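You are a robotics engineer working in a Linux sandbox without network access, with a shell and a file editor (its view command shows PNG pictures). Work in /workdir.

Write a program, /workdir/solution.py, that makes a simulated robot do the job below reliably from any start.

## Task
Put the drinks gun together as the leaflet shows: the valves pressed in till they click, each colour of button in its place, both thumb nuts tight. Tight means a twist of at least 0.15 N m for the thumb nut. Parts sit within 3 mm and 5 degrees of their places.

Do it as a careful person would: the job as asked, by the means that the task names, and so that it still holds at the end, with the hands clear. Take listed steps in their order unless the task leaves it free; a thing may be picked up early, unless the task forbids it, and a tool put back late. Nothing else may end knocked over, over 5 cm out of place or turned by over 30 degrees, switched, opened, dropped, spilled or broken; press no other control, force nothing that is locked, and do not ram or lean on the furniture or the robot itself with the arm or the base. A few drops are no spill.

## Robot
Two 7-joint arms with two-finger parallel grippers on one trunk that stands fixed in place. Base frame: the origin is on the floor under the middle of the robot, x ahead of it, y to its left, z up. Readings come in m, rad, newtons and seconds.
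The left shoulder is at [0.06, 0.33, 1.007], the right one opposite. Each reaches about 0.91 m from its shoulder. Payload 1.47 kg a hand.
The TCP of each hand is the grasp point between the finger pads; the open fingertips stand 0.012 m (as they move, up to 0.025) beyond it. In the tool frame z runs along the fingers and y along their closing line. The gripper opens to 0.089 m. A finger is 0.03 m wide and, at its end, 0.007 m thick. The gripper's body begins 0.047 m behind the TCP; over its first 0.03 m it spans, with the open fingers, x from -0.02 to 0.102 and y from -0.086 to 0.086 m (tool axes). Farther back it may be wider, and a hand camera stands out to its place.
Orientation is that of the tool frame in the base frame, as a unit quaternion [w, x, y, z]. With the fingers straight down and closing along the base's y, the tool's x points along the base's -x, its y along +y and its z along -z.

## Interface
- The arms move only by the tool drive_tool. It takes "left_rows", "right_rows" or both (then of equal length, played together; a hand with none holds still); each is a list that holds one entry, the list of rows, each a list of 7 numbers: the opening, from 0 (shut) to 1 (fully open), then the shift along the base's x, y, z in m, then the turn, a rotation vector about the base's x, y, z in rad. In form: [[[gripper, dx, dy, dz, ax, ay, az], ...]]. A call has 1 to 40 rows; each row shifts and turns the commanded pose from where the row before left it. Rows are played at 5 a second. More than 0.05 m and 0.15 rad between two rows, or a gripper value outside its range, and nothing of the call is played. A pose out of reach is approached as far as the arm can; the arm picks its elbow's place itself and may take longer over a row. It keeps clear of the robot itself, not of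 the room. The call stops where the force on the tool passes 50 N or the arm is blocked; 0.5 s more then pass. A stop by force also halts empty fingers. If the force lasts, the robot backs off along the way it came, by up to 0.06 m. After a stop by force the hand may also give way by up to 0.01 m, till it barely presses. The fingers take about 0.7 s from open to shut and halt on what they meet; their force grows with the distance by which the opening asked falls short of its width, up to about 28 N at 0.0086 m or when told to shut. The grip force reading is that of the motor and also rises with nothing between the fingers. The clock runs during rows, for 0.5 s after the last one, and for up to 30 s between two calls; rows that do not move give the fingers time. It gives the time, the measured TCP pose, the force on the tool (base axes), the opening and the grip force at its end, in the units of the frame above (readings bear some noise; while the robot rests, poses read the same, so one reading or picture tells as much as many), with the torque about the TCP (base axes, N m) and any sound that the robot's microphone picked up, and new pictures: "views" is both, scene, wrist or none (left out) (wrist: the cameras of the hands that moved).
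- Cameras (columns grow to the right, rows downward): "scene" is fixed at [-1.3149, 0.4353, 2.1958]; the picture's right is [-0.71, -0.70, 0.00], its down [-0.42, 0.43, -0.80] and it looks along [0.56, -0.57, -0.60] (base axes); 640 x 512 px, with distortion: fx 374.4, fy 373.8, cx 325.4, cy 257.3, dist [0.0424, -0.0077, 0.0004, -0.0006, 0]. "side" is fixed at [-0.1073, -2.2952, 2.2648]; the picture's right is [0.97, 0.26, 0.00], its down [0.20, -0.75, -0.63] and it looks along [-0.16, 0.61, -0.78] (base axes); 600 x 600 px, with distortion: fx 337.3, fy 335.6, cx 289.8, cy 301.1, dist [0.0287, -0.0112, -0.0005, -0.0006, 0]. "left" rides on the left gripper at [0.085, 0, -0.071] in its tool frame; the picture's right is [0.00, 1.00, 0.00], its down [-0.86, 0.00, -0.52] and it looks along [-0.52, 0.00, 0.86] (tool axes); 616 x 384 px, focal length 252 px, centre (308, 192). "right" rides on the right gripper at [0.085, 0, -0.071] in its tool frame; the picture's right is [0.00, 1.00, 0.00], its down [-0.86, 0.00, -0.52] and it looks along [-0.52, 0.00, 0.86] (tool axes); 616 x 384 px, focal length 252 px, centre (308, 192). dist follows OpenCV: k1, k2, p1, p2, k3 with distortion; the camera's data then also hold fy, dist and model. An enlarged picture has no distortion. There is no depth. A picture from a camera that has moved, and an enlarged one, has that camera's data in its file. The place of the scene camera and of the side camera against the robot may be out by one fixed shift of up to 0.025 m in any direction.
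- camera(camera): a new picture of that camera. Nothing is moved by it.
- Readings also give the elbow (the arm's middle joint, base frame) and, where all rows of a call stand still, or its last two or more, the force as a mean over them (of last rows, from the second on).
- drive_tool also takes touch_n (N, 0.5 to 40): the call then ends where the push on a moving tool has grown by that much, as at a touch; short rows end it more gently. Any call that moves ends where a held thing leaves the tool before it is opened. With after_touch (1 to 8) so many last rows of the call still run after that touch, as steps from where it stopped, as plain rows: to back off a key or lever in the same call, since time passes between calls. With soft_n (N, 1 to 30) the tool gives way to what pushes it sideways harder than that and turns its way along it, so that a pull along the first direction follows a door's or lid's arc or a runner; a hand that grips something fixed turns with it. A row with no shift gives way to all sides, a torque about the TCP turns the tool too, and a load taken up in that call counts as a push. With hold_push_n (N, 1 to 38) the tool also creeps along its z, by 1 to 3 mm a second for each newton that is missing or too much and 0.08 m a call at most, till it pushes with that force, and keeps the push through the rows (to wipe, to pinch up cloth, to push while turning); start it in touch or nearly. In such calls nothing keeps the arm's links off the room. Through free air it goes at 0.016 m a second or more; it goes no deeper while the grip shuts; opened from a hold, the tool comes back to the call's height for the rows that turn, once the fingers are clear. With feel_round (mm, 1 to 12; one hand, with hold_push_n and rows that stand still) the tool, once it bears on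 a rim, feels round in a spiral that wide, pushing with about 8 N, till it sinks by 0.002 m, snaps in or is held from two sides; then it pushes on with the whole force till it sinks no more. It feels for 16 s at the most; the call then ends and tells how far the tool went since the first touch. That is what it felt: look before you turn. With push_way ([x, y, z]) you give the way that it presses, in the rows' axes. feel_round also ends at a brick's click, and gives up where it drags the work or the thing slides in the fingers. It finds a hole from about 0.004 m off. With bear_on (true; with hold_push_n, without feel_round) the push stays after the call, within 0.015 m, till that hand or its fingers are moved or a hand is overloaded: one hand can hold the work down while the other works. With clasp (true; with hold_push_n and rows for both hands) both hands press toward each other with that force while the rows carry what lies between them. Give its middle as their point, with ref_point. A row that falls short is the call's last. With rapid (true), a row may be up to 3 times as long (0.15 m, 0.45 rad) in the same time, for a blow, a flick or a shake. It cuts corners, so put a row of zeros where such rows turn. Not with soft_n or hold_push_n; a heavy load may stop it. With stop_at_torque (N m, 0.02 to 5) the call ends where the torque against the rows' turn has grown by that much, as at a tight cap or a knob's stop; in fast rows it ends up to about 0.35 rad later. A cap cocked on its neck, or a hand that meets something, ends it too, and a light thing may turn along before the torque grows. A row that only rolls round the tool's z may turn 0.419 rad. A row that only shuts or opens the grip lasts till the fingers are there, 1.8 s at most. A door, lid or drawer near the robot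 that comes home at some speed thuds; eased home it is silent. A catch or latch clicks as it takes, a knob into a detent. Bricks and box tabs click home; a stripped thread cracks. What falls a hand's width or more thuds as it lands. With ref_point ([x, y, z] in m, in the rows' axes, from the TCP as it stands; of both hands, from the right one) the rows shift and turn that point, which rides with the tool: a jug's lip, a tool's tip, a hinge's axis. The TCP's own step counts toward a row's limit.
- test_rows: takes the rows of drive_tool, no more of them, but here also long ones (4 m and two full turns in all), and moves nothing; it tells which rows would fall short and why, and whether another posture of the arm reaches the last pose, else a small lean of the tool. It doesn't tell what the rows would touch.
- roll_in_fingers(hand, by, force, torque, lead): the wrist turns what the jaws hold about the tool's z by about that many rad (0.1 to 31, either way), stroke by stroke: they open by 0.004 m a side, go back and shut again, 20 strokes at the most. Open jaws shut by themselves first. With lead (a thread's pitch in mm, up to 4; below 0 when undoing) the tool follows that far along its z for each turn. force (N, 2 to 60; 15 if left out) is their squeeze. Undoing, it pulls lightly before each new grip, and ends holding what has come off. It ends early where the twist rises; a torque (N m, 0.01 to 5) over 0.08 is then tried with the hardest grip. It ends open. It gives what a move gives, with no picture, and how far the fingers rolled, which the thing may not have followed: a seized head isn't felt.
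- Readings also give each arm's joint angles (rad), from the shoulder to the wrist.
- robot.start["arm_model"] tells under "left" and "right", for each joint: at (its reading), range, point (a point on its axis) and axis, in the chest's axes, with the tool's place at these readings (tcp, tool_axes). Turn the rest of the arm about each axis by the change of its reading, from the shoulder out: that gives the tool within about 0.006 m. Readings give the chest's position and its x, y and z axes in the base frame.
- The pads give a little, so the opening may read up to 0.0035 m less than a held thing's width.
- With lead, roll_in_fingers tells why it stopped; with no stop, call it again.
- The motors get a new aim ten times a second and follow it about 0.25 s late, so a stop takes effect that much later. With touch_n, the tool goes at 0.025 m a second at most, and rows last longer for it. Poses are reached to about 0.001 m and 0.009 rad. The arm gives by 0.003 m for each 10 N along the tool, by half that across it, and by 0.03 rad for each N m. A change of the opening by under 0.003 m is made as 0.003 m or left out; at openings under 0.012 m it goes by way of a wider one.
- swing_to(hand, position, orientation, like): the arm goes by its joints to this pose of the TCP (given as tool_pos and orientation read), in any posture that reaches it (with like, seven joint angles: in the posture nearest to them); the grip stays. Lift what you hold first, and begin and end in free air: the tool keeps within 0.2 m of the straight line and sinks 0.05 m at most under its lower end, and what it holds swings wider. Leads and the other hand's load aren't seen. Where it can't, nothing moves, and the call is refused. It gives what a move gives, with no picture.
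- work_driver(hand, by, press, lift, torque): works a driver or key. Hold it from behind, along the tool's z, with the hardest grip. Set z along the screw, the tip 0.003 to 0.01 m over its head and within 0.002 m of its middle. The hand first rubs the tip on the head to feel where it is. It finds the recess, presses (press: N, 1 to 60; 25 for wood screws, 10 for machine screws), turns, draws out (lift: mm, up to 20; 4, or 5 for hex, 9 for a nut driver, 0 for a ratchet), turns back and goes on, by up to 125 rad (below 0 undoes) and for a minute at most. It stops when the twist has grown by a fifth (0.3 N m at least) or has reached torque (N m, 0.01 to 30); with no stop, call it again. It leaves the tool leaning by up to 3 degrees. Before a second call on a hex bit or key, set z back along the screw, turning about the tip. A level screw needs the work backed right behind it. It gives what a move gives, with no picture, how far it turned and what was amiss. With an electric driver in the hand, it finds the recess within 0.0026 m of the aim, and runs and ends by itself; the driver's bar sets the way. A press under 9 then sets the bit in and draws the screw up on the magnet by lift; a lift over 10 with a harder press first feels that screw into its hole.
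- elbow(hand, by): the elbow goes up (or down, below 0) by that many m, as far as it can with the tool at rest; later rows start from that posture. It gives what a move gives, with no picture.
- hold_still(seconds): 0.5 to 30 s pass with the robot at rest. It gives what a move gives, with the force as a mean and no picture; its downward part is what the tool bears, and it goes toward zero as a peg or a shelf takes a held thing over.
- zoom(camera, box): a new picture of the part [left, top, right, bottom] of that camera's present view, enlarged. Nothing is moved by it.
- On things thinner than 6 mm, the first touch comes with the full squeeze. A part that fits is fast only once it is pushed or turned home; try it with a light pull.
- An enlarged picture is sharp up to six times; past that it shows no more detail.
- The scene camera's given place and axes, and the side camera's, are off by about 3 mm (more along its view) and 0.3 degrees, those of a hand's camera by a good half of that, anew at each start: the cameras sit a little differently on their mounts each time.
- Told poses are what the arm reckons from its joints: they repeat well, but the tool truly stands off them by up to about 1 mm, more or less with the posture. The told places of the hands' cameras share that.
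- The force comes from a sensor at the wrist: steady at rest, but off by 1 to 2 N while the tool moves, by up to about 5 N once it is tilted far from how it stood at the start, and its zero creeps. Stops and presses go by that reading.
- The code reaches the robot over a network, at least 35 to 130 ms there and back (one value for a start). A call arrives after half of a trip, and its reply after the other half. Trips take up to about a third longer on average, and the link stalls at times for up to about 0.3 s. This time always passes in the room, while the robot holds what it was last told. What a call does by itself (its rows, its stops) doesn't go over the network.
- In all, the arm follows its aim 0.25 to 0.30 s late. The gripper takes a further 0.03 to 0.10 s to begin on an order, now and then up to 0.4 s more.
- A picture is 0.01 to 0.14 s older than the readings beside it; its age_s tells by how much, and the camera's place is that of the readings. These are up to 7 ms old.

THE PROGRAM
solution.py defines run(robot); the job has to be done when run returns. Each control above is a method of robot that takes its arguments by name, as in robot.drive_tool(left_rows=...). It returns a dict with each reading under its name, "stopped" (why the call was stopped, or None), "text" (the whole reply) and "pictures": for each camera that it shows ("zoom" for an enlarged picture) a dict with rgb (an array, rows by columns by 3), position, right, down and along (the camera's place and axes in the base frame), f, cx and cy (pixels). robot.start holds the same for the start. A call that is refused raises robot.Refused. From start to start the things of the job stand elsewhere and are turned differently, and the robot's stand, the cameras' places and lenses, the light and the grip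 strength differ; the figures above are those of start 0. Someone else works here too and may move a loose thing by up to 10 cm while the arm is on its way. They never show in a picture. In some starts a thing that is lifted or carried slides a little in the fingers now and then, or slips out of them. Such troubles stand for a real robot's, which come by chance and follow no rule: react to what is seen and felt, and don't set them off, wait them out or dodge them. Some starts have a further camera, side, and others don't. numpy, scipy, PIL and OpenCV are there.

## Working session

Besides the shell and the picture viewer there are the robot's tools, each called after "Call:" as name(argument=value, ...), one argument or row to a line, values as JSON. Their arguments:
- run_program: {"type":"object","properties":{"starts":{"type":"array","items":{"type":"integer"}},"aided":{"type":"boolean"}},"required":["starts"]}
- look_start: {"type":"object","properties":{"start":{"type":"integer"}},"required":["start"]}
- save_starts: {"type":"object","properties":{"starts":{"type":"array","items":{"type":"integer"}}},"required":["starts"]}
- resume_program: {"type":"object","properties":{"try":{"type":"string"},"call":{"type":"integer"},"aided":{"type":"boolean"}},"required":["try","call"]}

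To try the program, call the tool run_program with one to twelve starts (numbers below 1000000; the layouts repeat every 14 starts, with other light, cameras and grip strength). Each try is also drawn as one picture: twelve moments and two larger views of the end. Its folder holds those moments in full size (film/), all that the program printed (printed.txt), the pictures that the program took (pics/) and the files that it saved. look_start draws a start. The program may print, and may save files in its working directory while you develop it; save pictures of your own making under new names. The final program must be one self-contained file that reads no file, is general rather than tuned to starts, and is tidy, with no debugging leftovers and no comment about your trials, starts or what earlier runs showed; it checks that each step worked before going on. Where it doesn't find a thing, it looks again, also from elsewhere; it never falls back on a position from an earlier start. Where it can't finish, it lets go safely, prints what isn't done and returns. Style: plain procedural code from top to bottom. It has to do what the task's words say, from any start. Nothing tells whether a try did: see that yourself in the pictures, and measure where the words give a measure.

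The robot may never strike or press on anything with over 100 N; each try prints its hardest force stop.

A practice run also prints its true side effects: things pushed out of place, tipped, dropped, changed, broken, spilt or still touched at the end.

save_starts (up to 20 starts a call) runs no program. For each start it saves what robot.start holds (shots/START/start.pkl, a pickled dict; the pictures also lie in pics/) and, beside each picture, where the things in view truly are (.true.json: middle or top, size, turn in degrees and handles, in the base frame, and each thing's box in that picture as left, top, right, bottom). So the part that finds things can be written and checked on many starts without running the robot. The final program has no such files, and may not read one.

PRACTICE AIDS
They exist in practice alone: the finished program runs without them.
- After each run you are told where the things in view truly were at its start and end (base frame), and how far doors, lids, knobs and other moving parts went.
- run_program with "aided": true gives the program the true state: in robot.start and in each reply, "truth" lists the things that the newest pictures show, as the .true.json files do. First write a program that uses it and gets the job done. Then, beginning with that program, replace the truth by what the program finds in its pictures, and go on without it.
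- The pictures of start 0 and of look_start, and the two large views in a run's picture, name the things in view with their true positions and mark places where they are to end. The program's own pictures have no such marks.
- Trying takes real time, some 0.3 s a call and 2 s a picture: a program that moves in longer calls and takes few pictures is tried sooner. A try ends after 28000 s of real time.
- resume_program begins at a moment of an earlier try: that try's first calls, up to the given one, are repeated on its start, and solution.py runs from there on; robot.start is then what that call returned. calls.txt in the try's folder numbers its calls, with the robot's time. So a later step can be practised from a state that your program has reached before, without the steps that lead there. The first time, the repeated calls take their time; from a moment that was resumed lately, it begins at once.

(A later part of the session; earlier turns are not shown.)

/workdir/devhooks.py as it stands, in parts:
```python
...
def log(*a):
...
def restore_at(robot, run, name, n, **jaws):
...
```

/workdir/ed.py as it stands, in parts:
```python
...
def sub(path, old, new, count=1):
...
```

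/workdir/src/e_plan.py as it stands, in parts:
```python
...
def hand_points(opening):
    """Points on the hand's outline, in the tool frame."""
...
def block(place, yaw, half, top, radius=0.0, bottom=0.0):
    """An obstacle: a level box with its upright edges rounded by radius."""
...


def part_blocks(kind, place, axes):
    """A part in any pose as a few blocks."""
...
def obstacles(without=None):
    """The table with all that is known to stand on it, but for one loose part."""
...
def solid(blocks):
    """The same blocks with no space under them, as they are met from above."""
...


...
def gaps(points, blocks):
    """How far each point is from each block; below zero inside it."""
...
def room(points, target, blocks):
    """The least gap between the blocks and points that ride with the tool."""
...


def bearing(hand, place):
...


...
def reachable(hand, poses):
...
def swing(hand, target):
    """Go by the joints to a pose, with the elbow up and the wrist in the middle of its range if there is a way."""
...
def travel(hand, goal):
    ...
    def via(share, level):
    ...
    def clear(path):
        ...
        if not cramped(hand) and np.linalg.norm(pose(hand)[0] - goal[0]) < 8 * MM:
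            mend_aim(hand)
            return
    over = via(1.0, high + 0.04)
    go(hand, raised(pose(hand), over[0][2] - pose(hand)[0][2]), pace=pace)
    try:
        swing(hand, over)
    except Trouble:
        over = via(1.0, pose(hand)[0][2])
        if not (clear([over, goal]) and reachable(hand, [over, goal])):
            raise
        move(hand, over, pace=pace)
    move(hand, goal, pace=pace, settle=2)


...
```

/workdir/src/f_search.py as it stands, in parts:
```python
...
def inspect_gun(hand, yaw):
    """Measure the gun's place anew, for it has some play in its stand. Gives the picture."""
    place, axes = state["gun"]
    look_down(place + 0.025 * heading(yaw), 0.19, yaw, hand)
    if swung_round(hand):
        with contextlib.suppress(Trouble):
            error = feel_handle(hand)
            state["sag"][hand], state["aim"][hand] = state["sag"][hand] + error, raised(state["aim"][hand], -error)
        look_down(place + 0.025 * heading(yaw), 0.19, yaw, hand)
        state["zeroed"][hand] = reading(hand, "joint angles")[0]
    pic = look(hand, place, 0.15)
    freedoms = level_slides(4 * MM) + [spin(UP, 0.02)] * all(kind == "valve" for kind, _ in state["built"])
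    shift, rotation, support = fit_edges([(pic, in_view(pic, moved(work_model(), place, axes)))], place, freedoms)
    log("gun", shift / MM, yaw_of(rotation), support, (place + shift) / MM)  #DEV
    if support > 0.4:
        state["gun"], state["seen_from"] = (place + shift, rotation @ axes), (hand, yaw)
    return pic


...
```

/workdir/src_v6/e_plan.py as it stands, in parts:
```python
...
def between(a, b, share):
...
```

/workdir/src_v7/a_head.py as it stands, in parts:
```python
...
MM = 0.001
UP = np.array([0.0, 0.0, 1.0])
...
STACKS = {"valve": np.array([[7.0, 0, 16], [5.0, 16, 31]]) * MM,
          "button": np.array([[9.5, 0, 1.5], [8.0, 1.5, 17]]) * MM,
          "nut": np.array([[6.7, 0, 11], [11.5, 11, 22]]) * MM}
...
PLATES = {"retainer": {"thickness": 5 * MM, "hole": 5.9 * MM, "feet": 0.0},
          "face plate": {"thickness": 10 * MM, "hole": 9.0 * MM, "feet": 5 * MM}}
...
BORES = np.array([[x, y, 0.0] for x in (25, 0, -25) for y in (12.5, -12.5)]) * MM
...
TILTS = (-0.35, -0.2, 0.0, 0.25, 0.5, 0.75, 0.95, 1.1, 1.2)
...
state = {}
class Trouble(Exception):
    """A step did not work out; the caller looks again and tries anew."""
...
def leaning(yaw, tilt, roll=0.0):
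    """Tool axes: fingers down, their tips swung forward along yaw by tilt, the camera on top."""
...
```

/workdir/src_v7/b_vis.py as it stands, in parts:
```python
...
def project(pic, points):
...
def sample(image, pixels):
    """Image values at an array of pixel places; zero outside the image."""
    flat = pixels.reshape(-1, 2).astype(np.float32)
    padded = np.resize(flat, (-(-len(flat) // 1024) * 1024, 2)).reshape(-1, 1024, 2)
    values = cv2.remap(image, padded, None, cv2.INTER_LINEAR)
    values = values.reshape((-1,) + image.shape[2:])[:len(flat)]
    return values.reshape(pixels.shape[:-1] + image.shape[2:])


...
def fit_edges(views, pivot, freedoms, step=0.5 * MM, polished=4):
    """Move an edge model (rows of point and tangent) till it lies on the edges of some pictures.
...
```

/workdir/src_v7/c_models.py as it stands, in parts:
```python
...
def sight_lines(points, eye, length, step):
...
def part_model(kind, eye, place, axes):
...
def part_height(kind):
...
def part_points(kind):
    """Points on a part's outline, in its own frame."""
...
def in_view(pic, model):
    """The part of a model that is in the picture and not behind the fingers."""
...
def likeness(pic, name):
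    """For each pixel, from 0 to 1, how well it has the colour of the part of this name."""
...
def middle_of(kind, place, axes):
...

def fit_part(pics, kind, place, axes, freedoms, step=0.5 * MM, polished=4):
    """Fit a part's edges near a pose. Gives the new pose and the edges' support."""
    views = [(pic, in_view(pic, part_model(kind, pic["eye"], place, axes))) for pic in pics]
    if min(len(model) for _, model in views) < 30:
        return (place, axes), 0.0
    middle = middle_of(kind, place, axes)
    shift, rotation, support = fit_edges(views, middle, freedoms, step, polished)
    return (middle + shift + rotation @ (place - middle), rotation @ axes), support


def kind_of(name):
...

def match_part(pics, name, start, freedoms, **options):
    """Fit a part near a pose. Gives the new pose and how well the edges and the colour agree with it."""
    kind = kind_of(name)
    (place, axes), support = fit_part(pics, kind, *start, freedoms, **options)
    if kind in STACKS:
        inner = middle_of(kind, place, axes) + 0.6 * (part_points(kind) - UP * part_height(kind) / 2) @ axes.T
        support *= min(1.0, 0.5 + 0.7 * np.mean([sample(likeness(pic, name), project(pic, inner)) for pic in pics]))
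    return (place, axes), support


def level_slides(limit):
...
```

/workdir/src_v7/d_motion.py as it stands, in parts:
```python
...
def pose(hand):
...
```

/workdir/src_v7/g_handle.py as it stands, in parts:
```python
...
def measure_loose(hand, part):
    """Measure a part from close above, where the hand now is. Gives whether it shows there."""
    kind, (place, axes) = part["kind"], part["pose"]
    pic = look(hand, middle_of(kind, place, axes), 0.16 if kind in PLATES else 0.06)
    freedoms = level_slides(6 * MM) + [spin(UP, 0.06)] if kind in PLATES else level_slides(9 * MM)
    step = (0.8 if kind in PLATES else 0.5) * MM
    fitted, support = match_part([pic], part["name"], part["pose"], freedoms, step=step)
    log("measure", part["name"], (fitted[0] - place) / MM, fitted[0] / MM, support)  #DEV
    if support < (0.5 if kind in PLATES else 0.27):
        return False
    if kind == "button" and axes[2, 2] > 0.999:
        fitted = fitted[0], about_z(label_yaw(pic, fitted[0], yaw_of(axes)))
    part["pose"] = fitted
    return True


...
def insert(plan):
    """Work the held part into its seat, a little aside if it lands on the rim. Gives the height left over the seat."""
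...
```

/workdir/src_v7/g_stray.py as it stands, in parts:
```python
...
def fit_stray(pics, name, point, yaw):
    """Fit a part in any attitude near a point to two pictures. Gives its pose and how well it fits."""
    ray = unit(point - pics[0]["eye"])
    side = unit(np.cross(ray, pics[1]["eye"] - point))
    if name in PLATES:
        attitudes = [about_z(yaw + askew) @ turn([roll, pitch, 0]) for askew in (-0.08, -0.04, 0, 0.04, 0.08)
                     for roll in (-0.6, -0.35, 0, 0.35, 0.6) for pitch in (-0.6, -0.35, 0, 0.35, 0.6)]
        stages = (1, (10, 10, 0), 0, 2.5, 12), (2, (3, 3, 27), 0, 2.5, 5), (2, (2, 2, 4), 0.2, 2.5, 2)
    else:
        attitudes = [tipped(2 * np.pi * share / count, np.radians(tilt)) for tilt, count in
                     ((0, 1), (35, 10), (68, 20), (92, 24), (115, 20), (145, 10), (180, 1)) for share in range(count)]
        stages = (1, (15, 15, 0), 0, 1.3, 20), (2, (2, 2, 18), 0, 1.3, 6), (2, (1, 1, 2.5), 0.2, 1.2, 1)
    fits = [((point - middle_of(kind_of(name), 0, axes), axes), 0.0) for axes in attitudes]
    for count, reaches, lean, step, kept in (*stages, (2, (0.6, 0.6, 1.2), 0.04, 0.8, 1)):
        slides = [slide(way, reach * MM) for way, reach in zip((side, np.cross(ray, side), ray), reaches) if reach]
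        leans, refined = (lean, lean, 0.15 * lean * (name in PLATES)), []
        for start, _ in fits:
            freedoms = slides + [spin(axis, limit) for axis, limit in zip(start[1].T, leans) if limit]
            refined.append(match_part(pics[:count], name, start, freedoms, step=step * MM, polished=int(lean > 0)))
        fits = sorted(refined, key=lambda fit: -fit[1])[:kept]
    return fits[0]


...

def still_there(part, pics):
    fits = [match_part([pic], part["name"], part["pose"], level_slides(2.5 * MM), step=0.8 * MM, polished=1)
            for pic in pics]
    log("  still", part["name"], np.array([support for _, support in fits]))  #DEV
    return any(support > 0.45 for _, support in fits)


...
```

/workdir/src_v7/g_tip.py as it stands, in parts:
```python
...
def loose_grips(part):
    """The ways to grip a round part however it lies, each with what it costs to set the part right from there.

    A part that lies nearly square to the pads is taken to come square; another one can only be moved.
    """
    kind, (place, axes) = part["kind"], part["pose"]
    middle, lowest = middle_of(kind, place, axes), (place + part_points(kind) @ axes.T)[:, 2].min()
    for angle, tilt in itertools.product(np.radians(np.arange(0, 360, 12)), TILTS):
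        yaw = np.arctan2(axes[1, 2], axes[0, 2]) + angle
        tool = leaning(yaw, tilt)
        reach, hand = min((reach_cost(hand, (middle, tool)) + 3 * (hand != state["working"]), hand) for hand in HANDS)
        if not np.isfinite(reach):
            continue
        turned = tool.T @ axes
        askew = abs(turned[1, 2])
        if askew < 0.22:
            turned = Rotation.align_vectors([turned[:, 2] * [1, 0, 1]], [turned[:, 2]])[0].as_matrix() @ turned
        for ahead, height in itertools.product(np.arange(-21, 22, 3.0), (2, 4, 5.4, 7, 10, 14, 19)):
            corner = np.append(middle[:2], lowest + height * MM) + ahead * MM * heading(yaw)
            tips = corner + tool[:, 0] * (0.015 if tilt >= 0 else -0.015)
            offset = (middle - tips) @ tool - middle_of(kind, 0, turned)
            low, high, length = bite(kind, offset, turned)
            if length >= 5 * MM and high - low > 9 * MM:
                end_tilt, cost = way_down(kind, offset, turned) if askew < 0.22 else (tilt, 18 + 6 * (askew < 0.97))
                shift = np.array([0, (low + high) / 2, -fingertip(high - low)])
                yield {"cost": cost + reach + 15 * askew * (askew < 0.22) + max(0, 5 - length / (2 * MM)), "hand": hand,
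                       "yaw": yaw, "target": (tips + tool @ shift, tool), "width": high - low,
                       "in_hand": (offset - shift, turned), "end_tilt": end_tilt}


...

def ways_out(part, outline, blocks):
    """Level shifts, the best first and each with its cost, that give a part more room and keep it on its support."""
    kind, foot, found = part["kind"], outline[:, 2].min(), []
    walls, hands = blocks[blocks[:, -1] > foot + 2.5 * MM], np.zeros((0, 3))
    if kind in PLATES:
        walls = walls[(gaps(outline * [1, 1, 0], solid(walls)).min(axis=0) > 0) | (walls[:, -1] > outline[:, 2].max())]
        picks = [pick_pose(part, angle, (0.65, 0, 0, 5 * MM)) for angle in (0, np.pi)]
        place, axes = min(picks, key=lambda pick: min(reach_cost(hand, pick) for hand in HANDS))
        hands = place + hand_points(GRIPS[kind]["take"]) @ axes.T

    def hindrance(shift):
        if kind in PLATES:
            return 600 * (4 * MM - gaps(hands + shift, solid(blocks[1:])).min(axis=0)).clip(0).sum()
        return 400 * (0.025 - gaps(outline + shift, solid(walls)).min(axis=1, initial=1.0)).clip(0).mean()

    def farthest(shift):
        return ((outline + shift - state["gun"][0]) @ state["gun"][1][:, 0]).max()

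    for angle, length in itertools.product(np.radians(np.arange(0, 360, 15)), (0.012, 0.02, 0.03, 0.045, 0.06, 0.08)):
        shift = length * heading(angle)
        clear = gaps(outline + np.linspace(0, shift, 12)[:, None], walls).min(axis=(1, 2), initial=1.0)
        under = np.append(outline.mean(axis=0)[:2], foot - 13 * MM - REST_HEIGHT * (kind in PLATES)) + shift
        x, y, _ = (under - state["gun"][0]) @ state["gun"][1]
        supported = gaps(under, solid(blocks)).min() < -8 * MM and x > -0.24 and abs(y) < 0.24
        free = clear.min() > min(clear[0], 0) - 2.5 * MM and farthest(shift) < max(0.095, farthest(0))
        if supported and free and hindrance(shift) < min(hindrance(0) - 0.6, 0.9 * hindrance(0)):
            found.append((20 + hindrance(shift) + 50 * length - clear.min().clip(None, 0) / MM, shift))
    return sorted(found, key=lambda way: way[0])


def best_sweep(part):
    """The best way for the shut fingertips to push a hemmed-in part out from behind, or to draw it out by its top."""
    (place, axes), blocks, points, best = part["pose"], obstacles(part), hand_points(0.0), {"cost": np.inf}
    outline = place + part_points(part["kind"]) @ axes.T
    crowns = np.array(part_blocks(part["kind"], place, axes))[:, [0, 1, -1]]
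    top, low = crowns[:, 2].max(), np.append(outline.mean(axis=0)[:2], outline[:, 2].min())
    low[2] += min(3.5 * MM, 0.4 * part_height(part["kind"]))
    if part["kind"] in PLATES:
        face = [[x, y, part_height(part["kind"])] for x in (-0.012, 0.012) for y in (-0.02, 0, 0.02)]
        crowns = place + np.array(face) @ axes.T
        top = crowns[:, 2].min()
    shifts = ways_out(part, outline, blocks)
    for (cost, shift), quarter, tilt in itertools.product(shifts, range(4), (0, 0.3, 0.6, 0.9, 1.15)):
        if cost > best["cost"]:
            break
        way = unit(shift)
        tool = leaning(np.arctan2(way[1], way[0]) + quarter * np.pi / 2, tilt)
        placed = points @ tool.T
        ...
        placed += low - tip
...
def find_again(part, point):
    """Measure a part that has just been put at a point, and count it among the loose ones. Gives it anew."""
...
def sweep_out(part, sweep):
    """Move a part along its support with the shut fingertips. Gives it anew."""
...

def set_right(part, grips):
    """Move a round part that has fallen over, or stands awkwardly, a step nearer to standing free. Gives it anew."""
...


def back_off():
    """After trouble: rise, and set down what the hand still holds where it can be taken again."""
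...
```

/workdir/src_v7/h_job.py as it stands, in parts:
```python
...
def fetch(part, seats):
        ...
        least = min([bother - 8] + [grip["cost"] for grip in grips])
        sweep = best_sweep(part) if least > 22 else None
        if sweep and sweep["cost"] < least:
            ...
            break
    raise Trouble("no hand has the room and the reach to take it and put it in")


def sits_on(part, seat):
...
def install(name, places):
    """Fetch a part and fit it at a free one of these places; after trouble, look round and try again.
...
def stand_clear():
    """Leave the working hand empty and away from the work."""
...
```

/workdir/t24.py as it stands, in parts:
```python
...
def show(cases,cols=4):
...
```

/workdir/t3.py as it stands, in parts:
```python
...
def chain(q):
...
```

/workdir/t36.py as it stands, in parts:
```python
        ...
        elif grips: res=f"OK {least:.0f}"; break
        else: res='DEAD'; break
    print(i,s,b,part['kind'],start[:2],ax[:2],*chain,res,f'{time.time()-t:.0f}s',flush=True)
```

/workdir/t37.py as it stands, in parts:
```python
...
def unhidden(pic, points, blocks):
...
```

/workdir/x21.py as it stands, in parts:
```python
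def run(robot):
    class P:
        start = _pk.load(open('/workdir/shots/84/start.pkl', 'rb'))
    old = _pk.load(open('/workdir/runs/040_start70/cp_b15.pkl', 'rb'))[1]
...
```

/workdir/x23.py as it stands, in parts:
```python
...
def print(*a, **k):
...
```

```bash
cd /workdir && cat ed.py && cat > /tmp/e1.py <<'EOF'
import sys; sys.path.insert(0,'/workdir')
from ed import sub, block
block('src/c_models.py','fit_part','''def unhidden(pic, points, screens):
    """Those of some points that the camera sees past the blocks that may screen them."""
    if screens is None:
        return points
    sight = sight_lines(points[:, :3], pic["eye"], 0.12, 2 * MM)[:, 2:]
    return points[gaps(sight, screens).min(axis=(1, 2)) > -0.5 * MM]


def fit_part(pics, kind, place, axes, freedoms, step=0.5 * MM, polished=4, screens=None):
    """Fit a part's edges near a pose. Gives the new pose and the edges' support, which is less if few of them show."""
    models = [in_view(pic, part_model(kind, pic["eye"], place, axes)) for pic in pics]
    views = [(pic, unhidden(pic, model, screens)) for pic, model in zip(pics, models)]
    if min(len(model) for _, model in views) < 30:
        return (place, axes), 0.0
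    middle, showing = middle_of(kind, place, axes), sum(len(model) for _, model in views) / sum(map(len, models))
    shift, rotation, support = fit_edges(views, middle, freedoms, step, polished)
    return (middle + shift + rotation @ (place - middle), rotation @ axes), support * min(1.0, showing / 0.7)
''')
block('src/c_models.py','match_part','''def match_part(pics, name, start, freedoms, screens=None, **options):
    """Fit a part near a pose. Gives the new pose and how well the edges and the colour agree with it."""
    kind = kind_of(name)
    (place, axes), support = fit_part(pics, kind, *start, freedoms, screens=screens, **options)
    if kind in STACKS:
        inner = middle_of(kind, place, axes) + 0.6 * (part_points(kind) - UP * part_height(kind) / 2) @ axes.T
        alike = np.hstack([sample(likeness(pic, name), project(pic, unhidden(pic, inner, screens))) for pic in pics])
        support *= min(1.0, 0.5 + 0.7 * alike.sum() / max(len(alike), 0.7 * len(pics) * len(inner)))
    return (place, axes), support
''')
sub('src/b_vis.py','''    padded = np.resize(flat, (-(-len(flat) // 1024) * 1024, 2)).reshape(-1, 1024, 2)''','''    padded = np.resize(flat, (len(flat) // 1024 + 1, 1024, 2))''')
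sub('src/f_search.py','''        leans, refined = (lean, lean, 0.15 * lean * (name in PLATES)), []
''','''        leans, refined = (lean, lean, 0.15 * lean * (name in PLATES)), []
        options = {"step": step * MM, "polished": int(lean > 0), "screens": obstacles() if lean else None}
''')
sub('src/f_search.py','''refined.append(match_part(pics[:count], name, start, freedoms, step=step * MM, polished=int(lean > 0)))''','''refined.append(match_part(pics[:count], name, start, freedoms, **options))''')
block('src/f_search.py','still_there','''def screens_of(part):
    """What may hide some of a part that has strayed."""
    return obstacles(part) if "sure" in part else None


def still_there(part, pics):
    options = {"step": 0.8 * MM, "polished": 1, "screens": screens_of(part)}
    fits = [match_part([pic], part["name"], part["pose"], level_slides(2.5 * MM), **options) for pic in pics]
    log("  still", part["name"], np.array([support for _, support in fits]))  #DEV
    return any(support > 0.45 for _, support in fits)
''')
sub('src/g_handle.py','''part["pose"], freedoms, step=step)''','''part["pose"], freedoms, screens_of(part), step=step)''')
sub('src/g_tip.py','''np.radians(np.arange(0, 360, 12)), TILTS''','''np.arange(32) * np.pi / 16, TILTS''')
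sub('src/e_plan.py','''        over = via(1.0, pose(hand)[0][2])
        if not (clear([over, goal]) and reachable(hand, [over, goal])):
            raise
''','''        with contextlib.suppress(Trouble):
            swing(hand, (over[0], leaning(bearing(hand, over[0]), 0.5)))
        ways = ([between(goal, over, share), goal] for share in (0.3, 0.6, 1.0))
        over = next((way[0] for way in ways if clear(way) and reachable(hand, way)), None)
        if over is None:
            raise
''')
sub('src/g_tip.py','''def ways_out(part, outline, blocks):
    """Level shifts, the best first and each with its cost, that give a part more room and keep it on its support."""
    kind, foot, found = part["kind"], outline[:, 2].min(), []
''','''def outline_of(part):
    return part["pose"][0] + part_points(part["kind"]) @ part["pose"][1].T


def nearness(outline, walls):
    """How closely some blocks hem in an outline."""
    return 400 * (0.025 - gaps(outline, solid(np.array(walls))).min(axis=1, initial=1.0)).clip(0).mean()


def ways_out(part, hemmed):
    """Level shifts of a part on its support, the best first and each with its cost, that give the hemmed one room."""
    kind, outline, blocks, found = part["kind"], outline_of(part), obstacles(part), []
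    foot = outline[:, 2].min()
''')
sub('src/g_tip.py','''    def hindrance(shift):
        if kind in PLATES:''','''    def hindrance(shift):
        if hemmed is not part:
            return nearness(outline_of(hemmed) - shift, part_blocks(kind, *part["pose"]))
        if kind in PLATES:''')
sub('src/g_tip.py','''        return 400 * (0.025 - gaps(outline + shift, solid(walls)).min(axis=1, initial=1.0)).clip(0).mean()

    def farthest''','''        return nearness(outline + shift, walls)

    def farthest''')
sub('src/g_tip.py','''def best_sweep(part):
    """The best way for the shut fingertips to push a hemmed-in part out from behind, or to draw it out by its top."""
    (place, axes), blocks, points, best = part["pose"], obstacles(part), hand_points(0.0), {"cost": np.inf}
    outline = place + part_points(part["kind"]) @ axes.T
    crowns = np.array(part_blocks(part["kind"], place, axes))[:, [0, 1, -1]]
''','''def best_sweep(part, hemmed):
    """The best way for the shut fingertips to push a part from behind, or to draw it by its top, so that the hemmed
    one, which may be the same, gets more room."""
    (place, axes), blocks, points, best = part["pose"], obstacles(part), hand_points(0.0), {"cost": np.inf}
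    outline, crowns = outline_of(part), np.array(part_blocks(part["kind"], place, axes))[:, [0, 1, -1]]
''')
sub('src/g_tip.py','''shifts = ways_out(part, outline, blocks)''','''shifts = ways_out(part, hemmed)''')
sub('src/g_tip.py','''middle, lowest = middle_of(kind, place, axes), (place + part_points(kind) @ axes.T)[:, 2].min()''','''middle, lowest = middle_of(kind, place, axes), outline_of(part)[:, 2].min()''')
sub('src/g_tip.py','''def set_right(part, grips):''','''def make_room(part):
    """Slide the loose part that hems another one in most closely away from it. Gives the hemmed one anew."""
    outline, others = outline_of(part), [other for other in state["loose"] if other is not part]
    nearest = max(others, key=lambda other: nearness(outline, part_blocks(other["kind"], *other["pose"])), default=part)
    sweep = best_sweep(nearest, part)
    if not np.isfinite(sweep["cost"]):
        raise Trouble("no hand has the room and the reach to take it and put it in")
    sweep_out(nearest, sweep)
    return find_again(part, middle_of(part["kind"], *part["pose"]))


def set_right(part, grips):''')
sub('src/h_job.py','''best_sweep(part) if''','''best_sweep(part, part) if''')
sub('src/h_job.py','''        else:
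            break
    raise Trouble("no hand has the room and the reach to take it and put it in")''','''        else:
            part = make_room(part)
    raise Trouble("it does not stand free yet")''')
EOF
python3 /tmp/e1.py && awk 'length>120 && !/#DEV/' src/*.py; python3 build.py dev; cat x21.py; cat x18.py | head -60
```

```text
import re
def sub(path, old, new, count=1):
    s=open(path).read(); assert old in s, (path, old[:60]); open(path,'w').write(s.replace(old,new,count))
def block(path, name, new):
    s=open(path).read()
    m=re.search(r'^def '+name+r'\(.*?(?=^def |^# -----|\Z)', s, re.S|re.M); assert m,(path,name)
    tail='\n\n\n' if m.end()<len(s) else '\n'
    open(path,'w').write(s[:m.start()]+(new.strip('\n')+tail if new else '')+s[m.end():])


def run(robot):
    class P:
        start = _pk.load(open('/workdir/shots/84/start.pkl', 'rb'))
    old = _pk.load(open('/workdir/runs/040_start70/cp_b15.pkl', 'rb'))[1]
    begin(P); state['robot'] = robot; state['reading'] = robot.start
    for h in HANDS: state['aim'][h] = pose(h)
    for k in ('gun', 'built', 'fixtures', 'wanted'): state[k] = old[k]
    state['built'][-1] = ('nut', STUDS[0] + SEAT_HEIGHTS['nut'] * UP)
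    state['loose'] = []
    log(state['wanted'], state['built'])
    state['working'] = 'left'
    inspect_gun('left', yaw_of(state['gun'][1]))
    try:
        install('nut', STUDS)
    except Trouble as t:
        print('stopped', t)
    stand_clear()
# harness: lay round parts on the stand's base plate, then recover them
_rng = np.random.default_rng()
import builtins
def print(*a, **k):
    if k.get('file'): builtins.print(*a, **k)
def _rel(p): return np.round((p - state['gun'][0]) @ state['gun'][1] / MM)
def _drop(part):
    kind = part['kind']; best = None
    for hand in HANDS:
        for a in np.radians(np.arange(-60, 61, 15)):
            style = (0.0, 0, 0, 0); ang = bearing(hand, part['pose'][0]) + a - yaw_of(part['pose'][1])
            pick = pick_pose(part, ang, style)
            c = pose_cost(hand, pick, hand_points(GRIPS[kind]['take']), obstacles(part)) + _rng.random()
            if best is None or c < best[0]: best = c, dict(hand=hand, pick=pick, pick_turn=ang, style=style, yaw=yaw_of(state['gun'][1]))
    if not np.isfinite(best[0]): return False
    plan = best[1]; hand = plan['hand']; use(hand)
    if hand not in state['calibrated']: inspect_gun(hand, plan['yaw'])
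    take(part, plan)
    offset, turned = state['held']['in_hand']; pts = np.vstack([hand_points(state['held']['width'] + 5 * MM), load_points()])
    s = 1 if hand == 'left' else -1
    for _ in range(3000):
        x = _rng.uniform(-140, -72) if _rng.random() < 0.65 else _rng.uniform(-35, 45)
        spot = on_gun(np.array([x, s * _rng.uniform(14, 36), -69 + _rng.uniform(13, 24)]) * MM)
        yaw = yaw_of(state['gun'][1]) - s * _rng.uniform(0.2, 1.7)
        axes = leaning(yaw, _rng.uniform(0.9, 1.2)); target = spot - axes @ middle_of(kind, offset, turned), axes
        if reach_cost(hand, target) > 4: continue
        path, cost = approach_to(target, yaw, pts, obstacles())
        if cost < 12: break
    else:
        raise Trouble('no drop pose')
    travel(hand, path[0]); go(hand, *path[1:], pace=8 * MM, touch_n=6)
    w = state['held']['width']; state['held'] = None
    set_jaws(hand, w + 5 * MM); go(hand, *path[::-1], pace=8 * MM)
    log('DROP', part['name'], _rel(spot)); return True
def run(robot):
    steps = [("valve", [bore]) for bore in BORES] + [("retainer", [np.zeros(3)])]
    steps += [(f"{colour} button", [bore]) for colour, bore in zip(LEAFLET_COLOURS, BORES)]
    steps += [("face plate", [np.zeros(3)]), ("nut", STUDS), ("nut", STUDS)]
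    begin(robot)
    state["wanted"] = [name for name, _ in steps]
    find_gun(); state["gun"] = raised(state["gun"], feel_handle(state["working"])); survey_kit(); checkpoint("b0")
    names = ['nut', 'valve'] + [c + ' button' for c in _rng.permutation(LEAFLET_COLOURS)[:3]] + ['nut']
    for name in names:
        parts = [p for p in state['loose'] if p['name'] == name and 'sure' not in p and not p.get('used')]
        if not parts: continue
        try:
            if not _drop(parts[0]): continue
        except Trouble as t:
            log('SKIP', t); back_off(); take_stock(); continue
        kind, first, fails = kind_of(name), None, 0
        for attempt in range(5):
            try:
                if attempt: back_off()
                take_stock(); snapshot()
                part = loose_part(name)
                if first is None: first = _rel(middle_of(kind, *part['pose'])), np.round(part['pose'][1][:, 2] @ state['gun'][1], 1)
                n0 = _N[0]; _pk.dump({k: v for k, v in state.items() if k not in ('robot', 'first_views')}, open(f'case{n0}.pkl', 'wb'))
                plan = fetch(part, [(STUDS[1] if kind == 'nut' else BORES[4]) + SEAT_HEIGHTS[kind] * UP])
                held = state['held']; spot = set_down(plan['hand'], clear_spot(plan['hand'], plan['tilt']))
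                state['loose'].append(dict(kind=kind, name=name, used=True, pose=(np.append(spot[:2], table_height()), np.eye(3))))Traceback (most recent call last):
  File "/tmp/e1.py", line 32, in <module>
    sub('src/f_search.py','''        leans, refined = (lean, lean, 0.15 * lean * (name in PLATES)), []
    ~~~^^^^^^^^^^^^^^^^^^^^^^^^^^^^^^^^^^^^^^^^^^^^^^^^^^^^^^^^^^^^^^^^^^^^^^^^^^^^^^^^^^^^^^^^^^^^^^^
    ''','''        leans, refined = (lean, lean, 0.15 * lean * (name in PLATES)), []
    ^^^^^^^^^^^^^^^^^^^^^^^^^^^^^^^^^^^^^^^^^^^^^^^^^^^^^^^^^^^^^^^^^^^^^^^^^^^^^^^^
            options = {"step": step * MM, "polished": int(lean > 0), "screens": obstacles() if lean else None}
            ^^^^^^^^^^^^^^^^^^^^^^^^^^^^^^^^^^^^^^^^^^^^^^^^^^^^^^^^^^^^^^^^^^^^^^^^^^^^^^^^^^^^^^^^^^^^^^^^^^
    ''')
    ^^^^
  File "/workdir/ed.py", line 3, in sub
    s=open(path).read(); assert old in s, (path, old[:60]); open(path,'w').write(s.replace(old,new,count))
                                ^^^^^^^^
AssertionError: ('src/f_search.py', '        leans, refined = (lean, lean, 0.15 * lean * (name in')
```

```bash
cd /workdir && grep -n -B3 -A8 "0.15 \* lean" src/f_search.py; diff -rq src src_v7
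```

```text
Files src/b_vis.py and src_v7/b_vis.py differ
Files src/c_models.py and src_v7/c_models.py differ
```

```bash
cd /workdir && grep -n "lean" src/f_search.py src/g_stray.py | head
```

```text
src/f_search.py:11:        axes = leaning(yaw + swivel, 0.54 + (back - 0.05) / height)
src/g_stray.py:82:    for count, reaches, lean, step, kept in (*stages, (2, (0.6, 0.6, 1.2), 0.04, 0.8, 1)):
src/g_stray.py:84:        leans, refined = (lean, lean, 0.15 * lean * (name in PLATES)), []
src/g_stray.py:86:            freedoms = slides + [spin(axis, limit) for axis, limit in zip(start[1].T, leans) if limit]
src/g_stray.py:87:            refined.append(match_part(pics[:count], name, start, freedoms, step=step * MM, polished=int(lean > 0)))
```

```bash
cd /workdir && cp src_v7/*.py src/ && sed -i "s#src/f_search.py#src/g_stray.py#" /tmp/e1.py && grep -n "^def fetch\|^def set_right\|^def back_off" src/*.py && python3 /tmp/e1.py && awk 'length>120 && !/#DEV/' src/*.py; python3 build.py dev
sed -i 's/best_sweep(part)/best_sweep(part,part)/' t35.py t36.py
python3 - <<'EOF'
import sys; sys.path.insert(0,'/workdir')
from ed import sub
sub('/workdir/t36.py',"""        else: res='DEAD'; break""","""        else:
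            outline, others = outline_of(part), [other for other in state["loose"] if other is not part]
            nearest = max(others, key=lambda other: nearness(outline, part_blocks(other["kind"], *other["pose"])), default=part)
            sweep = best_sweep(nearest, part)
            if not np.isfinite(sweep['cost']): res='DEAD'; break
            sh=sweep['out'][0][0]-sweep['in'][-1][0]; nearest['pose']=(nearest['pose'][0]+sh,nearest['pose'][1])
            chain.append(f"ROOM {nearest['name']} {sweep['press']} {np.round(sh[:2]@state['gun'][1][:2,:2]/MM)}")""")
EOF
python3 t36.py 0 0 161
cat > x25.py <<'EOF'


def run(robot):
    restore_at(robot, '050_start94', 'b5', 198, right=0.0)
    state['loose'] = [p for p in state['loose'] if p['kind'] != 'valve']
    back_off()
    try:
        install('valve', [BORES[5]])
        install('retainer', [np.zeros(3)])
    except Trouble as t:
        print('stopped', t)
    stand_clear()
EOF
python3 build.py x25.py; grep -n "^19[6-9]" runs/050_start94/calls.txt | cut -c1-150
```

```text
src/g_tip.py:230:def set_right(part, grips):
src/g_tip.py:251:def back_off():
src/h_job.py:149:def fetch(part, seats):
161 99 7 button [  2. -51.] [ 0.9 -0.3] ROOM face plate 0.003 [ -6. -10.] draw[-8. -9.] ROOM face plate 0.0 [22. -6.] draw[-10.  -6.] OK 24 68s
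196:196 241.8 s drive_tool
197:197 242.3 s test_rows
198:198 244.3 s drive_tool
199:199 245.3 s drive_tool
```

Call:
resume_program(
  try="050_start94",
  call=198,
)

```text
start 94: the program ran to its end; ended at 558 s after 194 calls; force stops 1, the hardest at 50 N; side effects: none; picture: runs/051_start94/film.png
truly, at the start (base frame, m): red button middle [0.636, -0.136, 0.738], turned -111.0 degrees; yellow button middle [0.51, -0.053, 0.738], turned -83.0 degrees; green button middle [0.602, -0.043, 0.738], turned -57.0 degrees; orange button middle [0.529, -0.159, 0.738], turned -63.0 degrees; white button middle [0.644, -0.076, 0.738], turned -103.0 degrees; blue button middle [0.677, -0.201, 0.738], turned -90.0 degrees; retainer plate middle [0.774, 0.114, 0.744], turned -92.0 degrees; face plate middle [0.759, -0.087, 0.747], turned -101.0 degrees; valve cartridge middle [0.614, 0.179, 0.749], turned -82.0 degrees; valve cartridge middle [0.62, 0.137, 0.749], turned -82.0 degrees; valve cartridge middle [0.626, 0.095, 0.749], turned -82.0 degrees; valve cartridge middle [0.656, 0.184, 0.749], turned -82.0 degrees; valve cartridge middle [0.662, 0.143, 0.749], turned -82.0 degrees; valve cartridge middle [0.668, 0.101, 0.749], turned -82.0 degrees; thumb nut middle [0.767, 0.243, 0.741], turned -88.0 degrees; thumb nut middle [0.723, -0.191, 0.741], turned -85.0 degrees
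truly, at the end (base frame, m): red button middle [0.636, -0.136, 0.738], turned -111.0 degrees; yellow button middle [0.51, -0.053, 0.738], turned -83.0 degrees; green button middle [0.602, -0.043, 0.738], turned -57.0 degrees; orange button middle [0.529, -0.159, 0.738], turned -63.0 degrees; white button middle [0.644, -0.076, 0.738], turned -103.0 degrees; blue button middle [0.677, -0.201, 0.738], turned -90.0 degrees; retainer plate middle [0.754, 0.015, 0.806], turned -90.0 degrees; face plate middle [0.759, -0.087, 0.747], turned -101.0 degrees; valve cartridge middle [0.754, 0.003, 0.803], turned -96.0 degrees; valve cartridge middle [0.78, 0.003, 0.803], turned -97.0 degrees; valve cartridge middle [0.78, 0.028, 0.803], turned -52.0 degrees; valve cartridge middle [0.73, 0.003, 0.803], turned -105.0 degrees; valve cartridge middle [0.73, 0.028, 0.803], turned -82.0 degrees; valve cartridge middle [0.755, 0.028, 0.803], turned -63.0 degrees; thumb nut middle [0.767, 0.243, 0.741], turned -88.0 degrees; thumb nut middle [0.723, -0.191, 0.741], turned -85.0 degrees
```

```bash
cd /workdir && ./S runs/051_start94; cat runs/051_start94/printed.txt
```

```text
== runs/051_start94
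[224] locate valve [757.11 82.52 736.14] [ 1. -0.01 0.01] 0.489 gap -0.644 False
[225] SWEEP valve left 35.985 [ 0. -12. 0.] 0.003 yaw -1.571 0.565 2 2
[253] locate valve [754.65 79.66 736.69] [ 1. -0.02 -0.02] 0.547 gap -1.033 False
[253] SWEEP valve left 36.061 [ 0. -12. 0.] 0.003 yaw -1.571 0.783 2 2
[266] locate valve [754.65 74.46 736.94] [ 1. -0.03 -0.04] 0.543 gap -0.855 False
[266] SWEEP valve left 32.16 [12. 0. 0.] 0.003 yaw -1.571 0.565 2 2
[279] locate valve [754.65 74.39 736.93] [ 1. -0.02 -0.02] 0.538 gap -0.789 False
[280] REGRIP valve left 41.559 yaw 4.884 tilt 0.5 0.5 axis [ 0.16 -0.98 0.11] 2 0.032 0.04
[300] locate valve [543.48 115.13 735.83] [-0.63 0.78 -0.04] 0.494 gap -0.812 False
[301] REGRIP valve left 4.681 yaw 5.389 tilt 1.2 -0.35 axis [-0.4 -0. -0.92] 2 0.01 0.023
[327] locate valve [519.67 139.15 745.08] [-0. 0. 1.] 0.585 gap -0.124 False
```

```bash
cd /workdir && ./L runs/051_start94 | awk -F'[][]' '$2>=240 && $2<=290' | grep -v -E "test \[|still [^v]" | cut -c1-200; grep -h -A12 "SWEEP" runs/0[34]*/log.txt | grep -E "SWEEP|locate" | cut -c1-130 | head -5
```

```text
[240] gun [-0.2 0.3 0. ] 0.003 0.704 [754.81 14.92 803.13]
[242] drive l 16 t 308.7 [749.2 84. 812.4] F [-0.15, -0.11, 1.62] M [0.13, -0.04, 0.02] w 0.0 21.6 
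[243] drive l 8 {'touch_n': 4} t 310.9 [749.3 83.6 775.4] F [-0.5, -0.2, 2.0] M [0.19, -0.06, 0.04] w 0.0 22.4 
[244] drive l 5 {'touch_n': 2.0} t 312.7 [749.6 83.6 771.4] F [-0.5, -0.2, 2.6] M [0.18, -0.05, 0.03] w 0.0 22.5 stopped in row 5 (left hand): touch
[245] drive l 4 t 314.1 [749.4 83.7 771.3] F [-0.19, -0.37, 6.39] M [0.16, -0.01, 0.01] w 0.0 21.4 
[246] drive l 3 {'touch_n': 7} t 315.4 [747.7 71.5 766.4] F [-0.4, 0.0, 1.7] M [0.15, -0.04, 0.03] w 0.0 21.6 
[247] drive l 8 t 317.5 [747.2 71.1 815.9] F [-0.1, 0.0, 1.4] M [0.12, -0.01, -0.01] w 0.0 21.9 
[249] drive l 16 t 321.6 [679.4 69.6 861.7] F [-1.43, -0.51, 1.0] M [0.05, -0.09, 0.02] w 88.8 0.1 
[252] drive l 6 t 323.6 [678.6 200.2 822.6] F [-1.35, -0.17, 0.75] M [0.09, -0.1, 0.05] w 88.8 0.0 
[253] locate valve [755.2 70.07 736.78] [754.65 79.66 736.69] [ 1. -0.02 -0.02] 0.547 gap -1.033 False
[253] SWEEP valve left 36.061 [ 0. -12. 0.] 0.003 yaw -1.571 0.783 2 2
[255] drive l 16 t 341.9 [747.4 89.5 810.9] F [-0.79, -0.02, 2.61] M [0.29, -0.08, 0.1] w 0.0 23.0 
[256] drive l 8 {'touch_n': 4} t 344.1 [747.7 89.7 773.8] F [-0.8, 0.0, 2.9] M [0.32, -0.07, 0.08] w 0.0 23.2 
[257] drive l 5 {'touch_n': 2.0} t 345.7 [747.7 89.7 770.1] F [-0.3, 0.3, 3.1] M [0.27, -0.02, 0.04] w 0.0 23.0 stopped in row 5 (left hand): touch
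[258] drive l 4 t 347.1 [747.6 89.9 769.9] F [-1.17, 0.97, 7.61] M [0.27, -0.04, 0.07] w 0.0 22.1 
[259] drive l 3 {'touch_n': 7} t 348.2 [746.4 77.3 766.6] F [0.1, -0.3, 4.7] M [0.27, -0.06, 0.06] w 0.0 22.8 
[260] drive l 8 t 350.4 [746.8 77. 814.1] F [-0.7, 0.1, 2.5] M [0.29, -0.05, 0.06] w 0.0 23.1 
[262] drive l 17 t 354.5 [678.6 67. 862. ] F [-1.34, -0.39, 1.03] M [0.05, -0.09, 0.02] w 88.8 0.0 
[265] drive l 6 t 356.6 [677.7 197.1 822.1] F [-1.36, -0.43, 0.58] M [0.06, -0.11, 0.03] w 88.8 0.1 
[266] locate valve [753.9 67.46 736.64] [754.65 74.46 736.94] [ 1. -0.03 -0.04] 0.543 gap -0.855 False
[266] SWEEP valve left 32.16 [12. 0. 0.] 0.003 yaw -1.571 0.565 2 2
[268] drive l 16 t 372.7 [747.8 75.6 811.8] F [-0.14, -0.2, 1.77] M [0.14, -0.01, -0.01] w 0.0 19.2 
[269] drive l 8 {'touch_n': 4} t 375.0 [747.9 75.8 775.5] F [-0.2, -0.1, 1.4] M [0.13, -0.01, -0.01] w 0.0 19.4 
[270] drive l 5 {'touch_n': 2.0} t 377.2 [747.8 75.9 771.5] F [0.1, -0.5, 2.7] M [0.2, -0.01, 0.0] w 0.0 22.1 stopped in row 5 (left hand): touch
[271] drive l 4 t 378.5 [747.7 76. 771.4] F [0.35, 0.12, 5.58] M [0.21, -0.03, 0.01] w 0.0 21.3 
[272] drive l 3 {'touch_n': 7} t 379.6 [749.1 76. 771.6] F [-0.3, 0.0, 2.7] M [0.18, 0.0, -0.01] w 0.0 18.8 stopped in row 2 (left hand): touch
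[273] drive l 8 t 381.8 [749.6 76. 819.9] F [0.0, 0.0, 1.8] M [0.16, 0.01, -0.02] w 0.0 18.6 
[275] drive l 16 t 385.8 [680.4 74.8 865.5] F [-1.26, -0.32, 0.95] M [0.05, -0.06, 0.03] w 88.8 0.1 
[278] drive l 6 t 387.8 [620.1 204.3 823.3] F [-1.46, -0.26, 0.91] M [0.05, -0.07, 0.03] w 88.8 0.0 
[279] locate valve [756.59 74.46 736.64] [754.65 74.39 736.93] [ 1. -0.02 -0.02] 0.538 gap -0.789 False
[280] REGRIP valve left 41.559 yaw 4.884 tilt 0.5 0.5 axis [ 0.16 -0.98 0.11] 2 0.032 0.04
[282] drive l 14 t 402.8 [755. 72.6 802. ] F [-0.1, -0.36, 1.65] M [0.14, 0.0, 0.01] w 39.6 0.0 
[283] measure valve [0.58 0.08 0. ] [739.73 74.85 736.97] 0.469
[284] drive l 2 t 404.1 [755.1 72.7 802.3] F [-0.2, -0.3, 1.7] M [0.15, 0.01, 0.01] w 39.6 0.1 
[285] drive l 8 {'touch_n': 5} t 406.2 [755.6 73.2 763. ] F [0.0, -0.3, 1.7] M [0.15, 0.03, -0.01] w 39.6 0.1 
[286] drive l 1 t 407.2 [755.5 73.2 763. ] F [-0.21, -0.32, 1.59] M [0.17, 0.01, 0.01] w 31.8 27.5 
[287] drive l 7 t 409.2 [755.3 73. 804.3] F [-0.1, -0.3, 1.4] M [0.14, 0.02, -0.01] w 31.8 28.0 
[290] drive l 22 t 416.0 [545.1 116.9 802.6] F [-1.24, -0.19, -0.3] M [0.08, -0.15, -0.05] w 31.8 28.4 
[262] SWEEP face plate right 27.522 [-22.5  -38.97   0.  ] 0.003 yaw -0.524 0.0 2 2
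[84] SWEEP retainer left 23.407 [-30.    51.96   0.  ] 0.003 yaw 0.524 0.0 2 2
[97] locate retainer [695.22 119.36 742.98] [694.25 119.2  744.62] [-0.  0.  1.] 0.825 gap -1.624 False
[159] SWEEP face plate left 24.061 [-22.5  -38.97   0.  ] 0.003 yaw -0.524 0.565 2 2
[172] locate face plate [723.42 -89.69 748.43] [722.51 -89.7  747.84] [-0.  0.  1.] 0.674 gap -0.916 False
```

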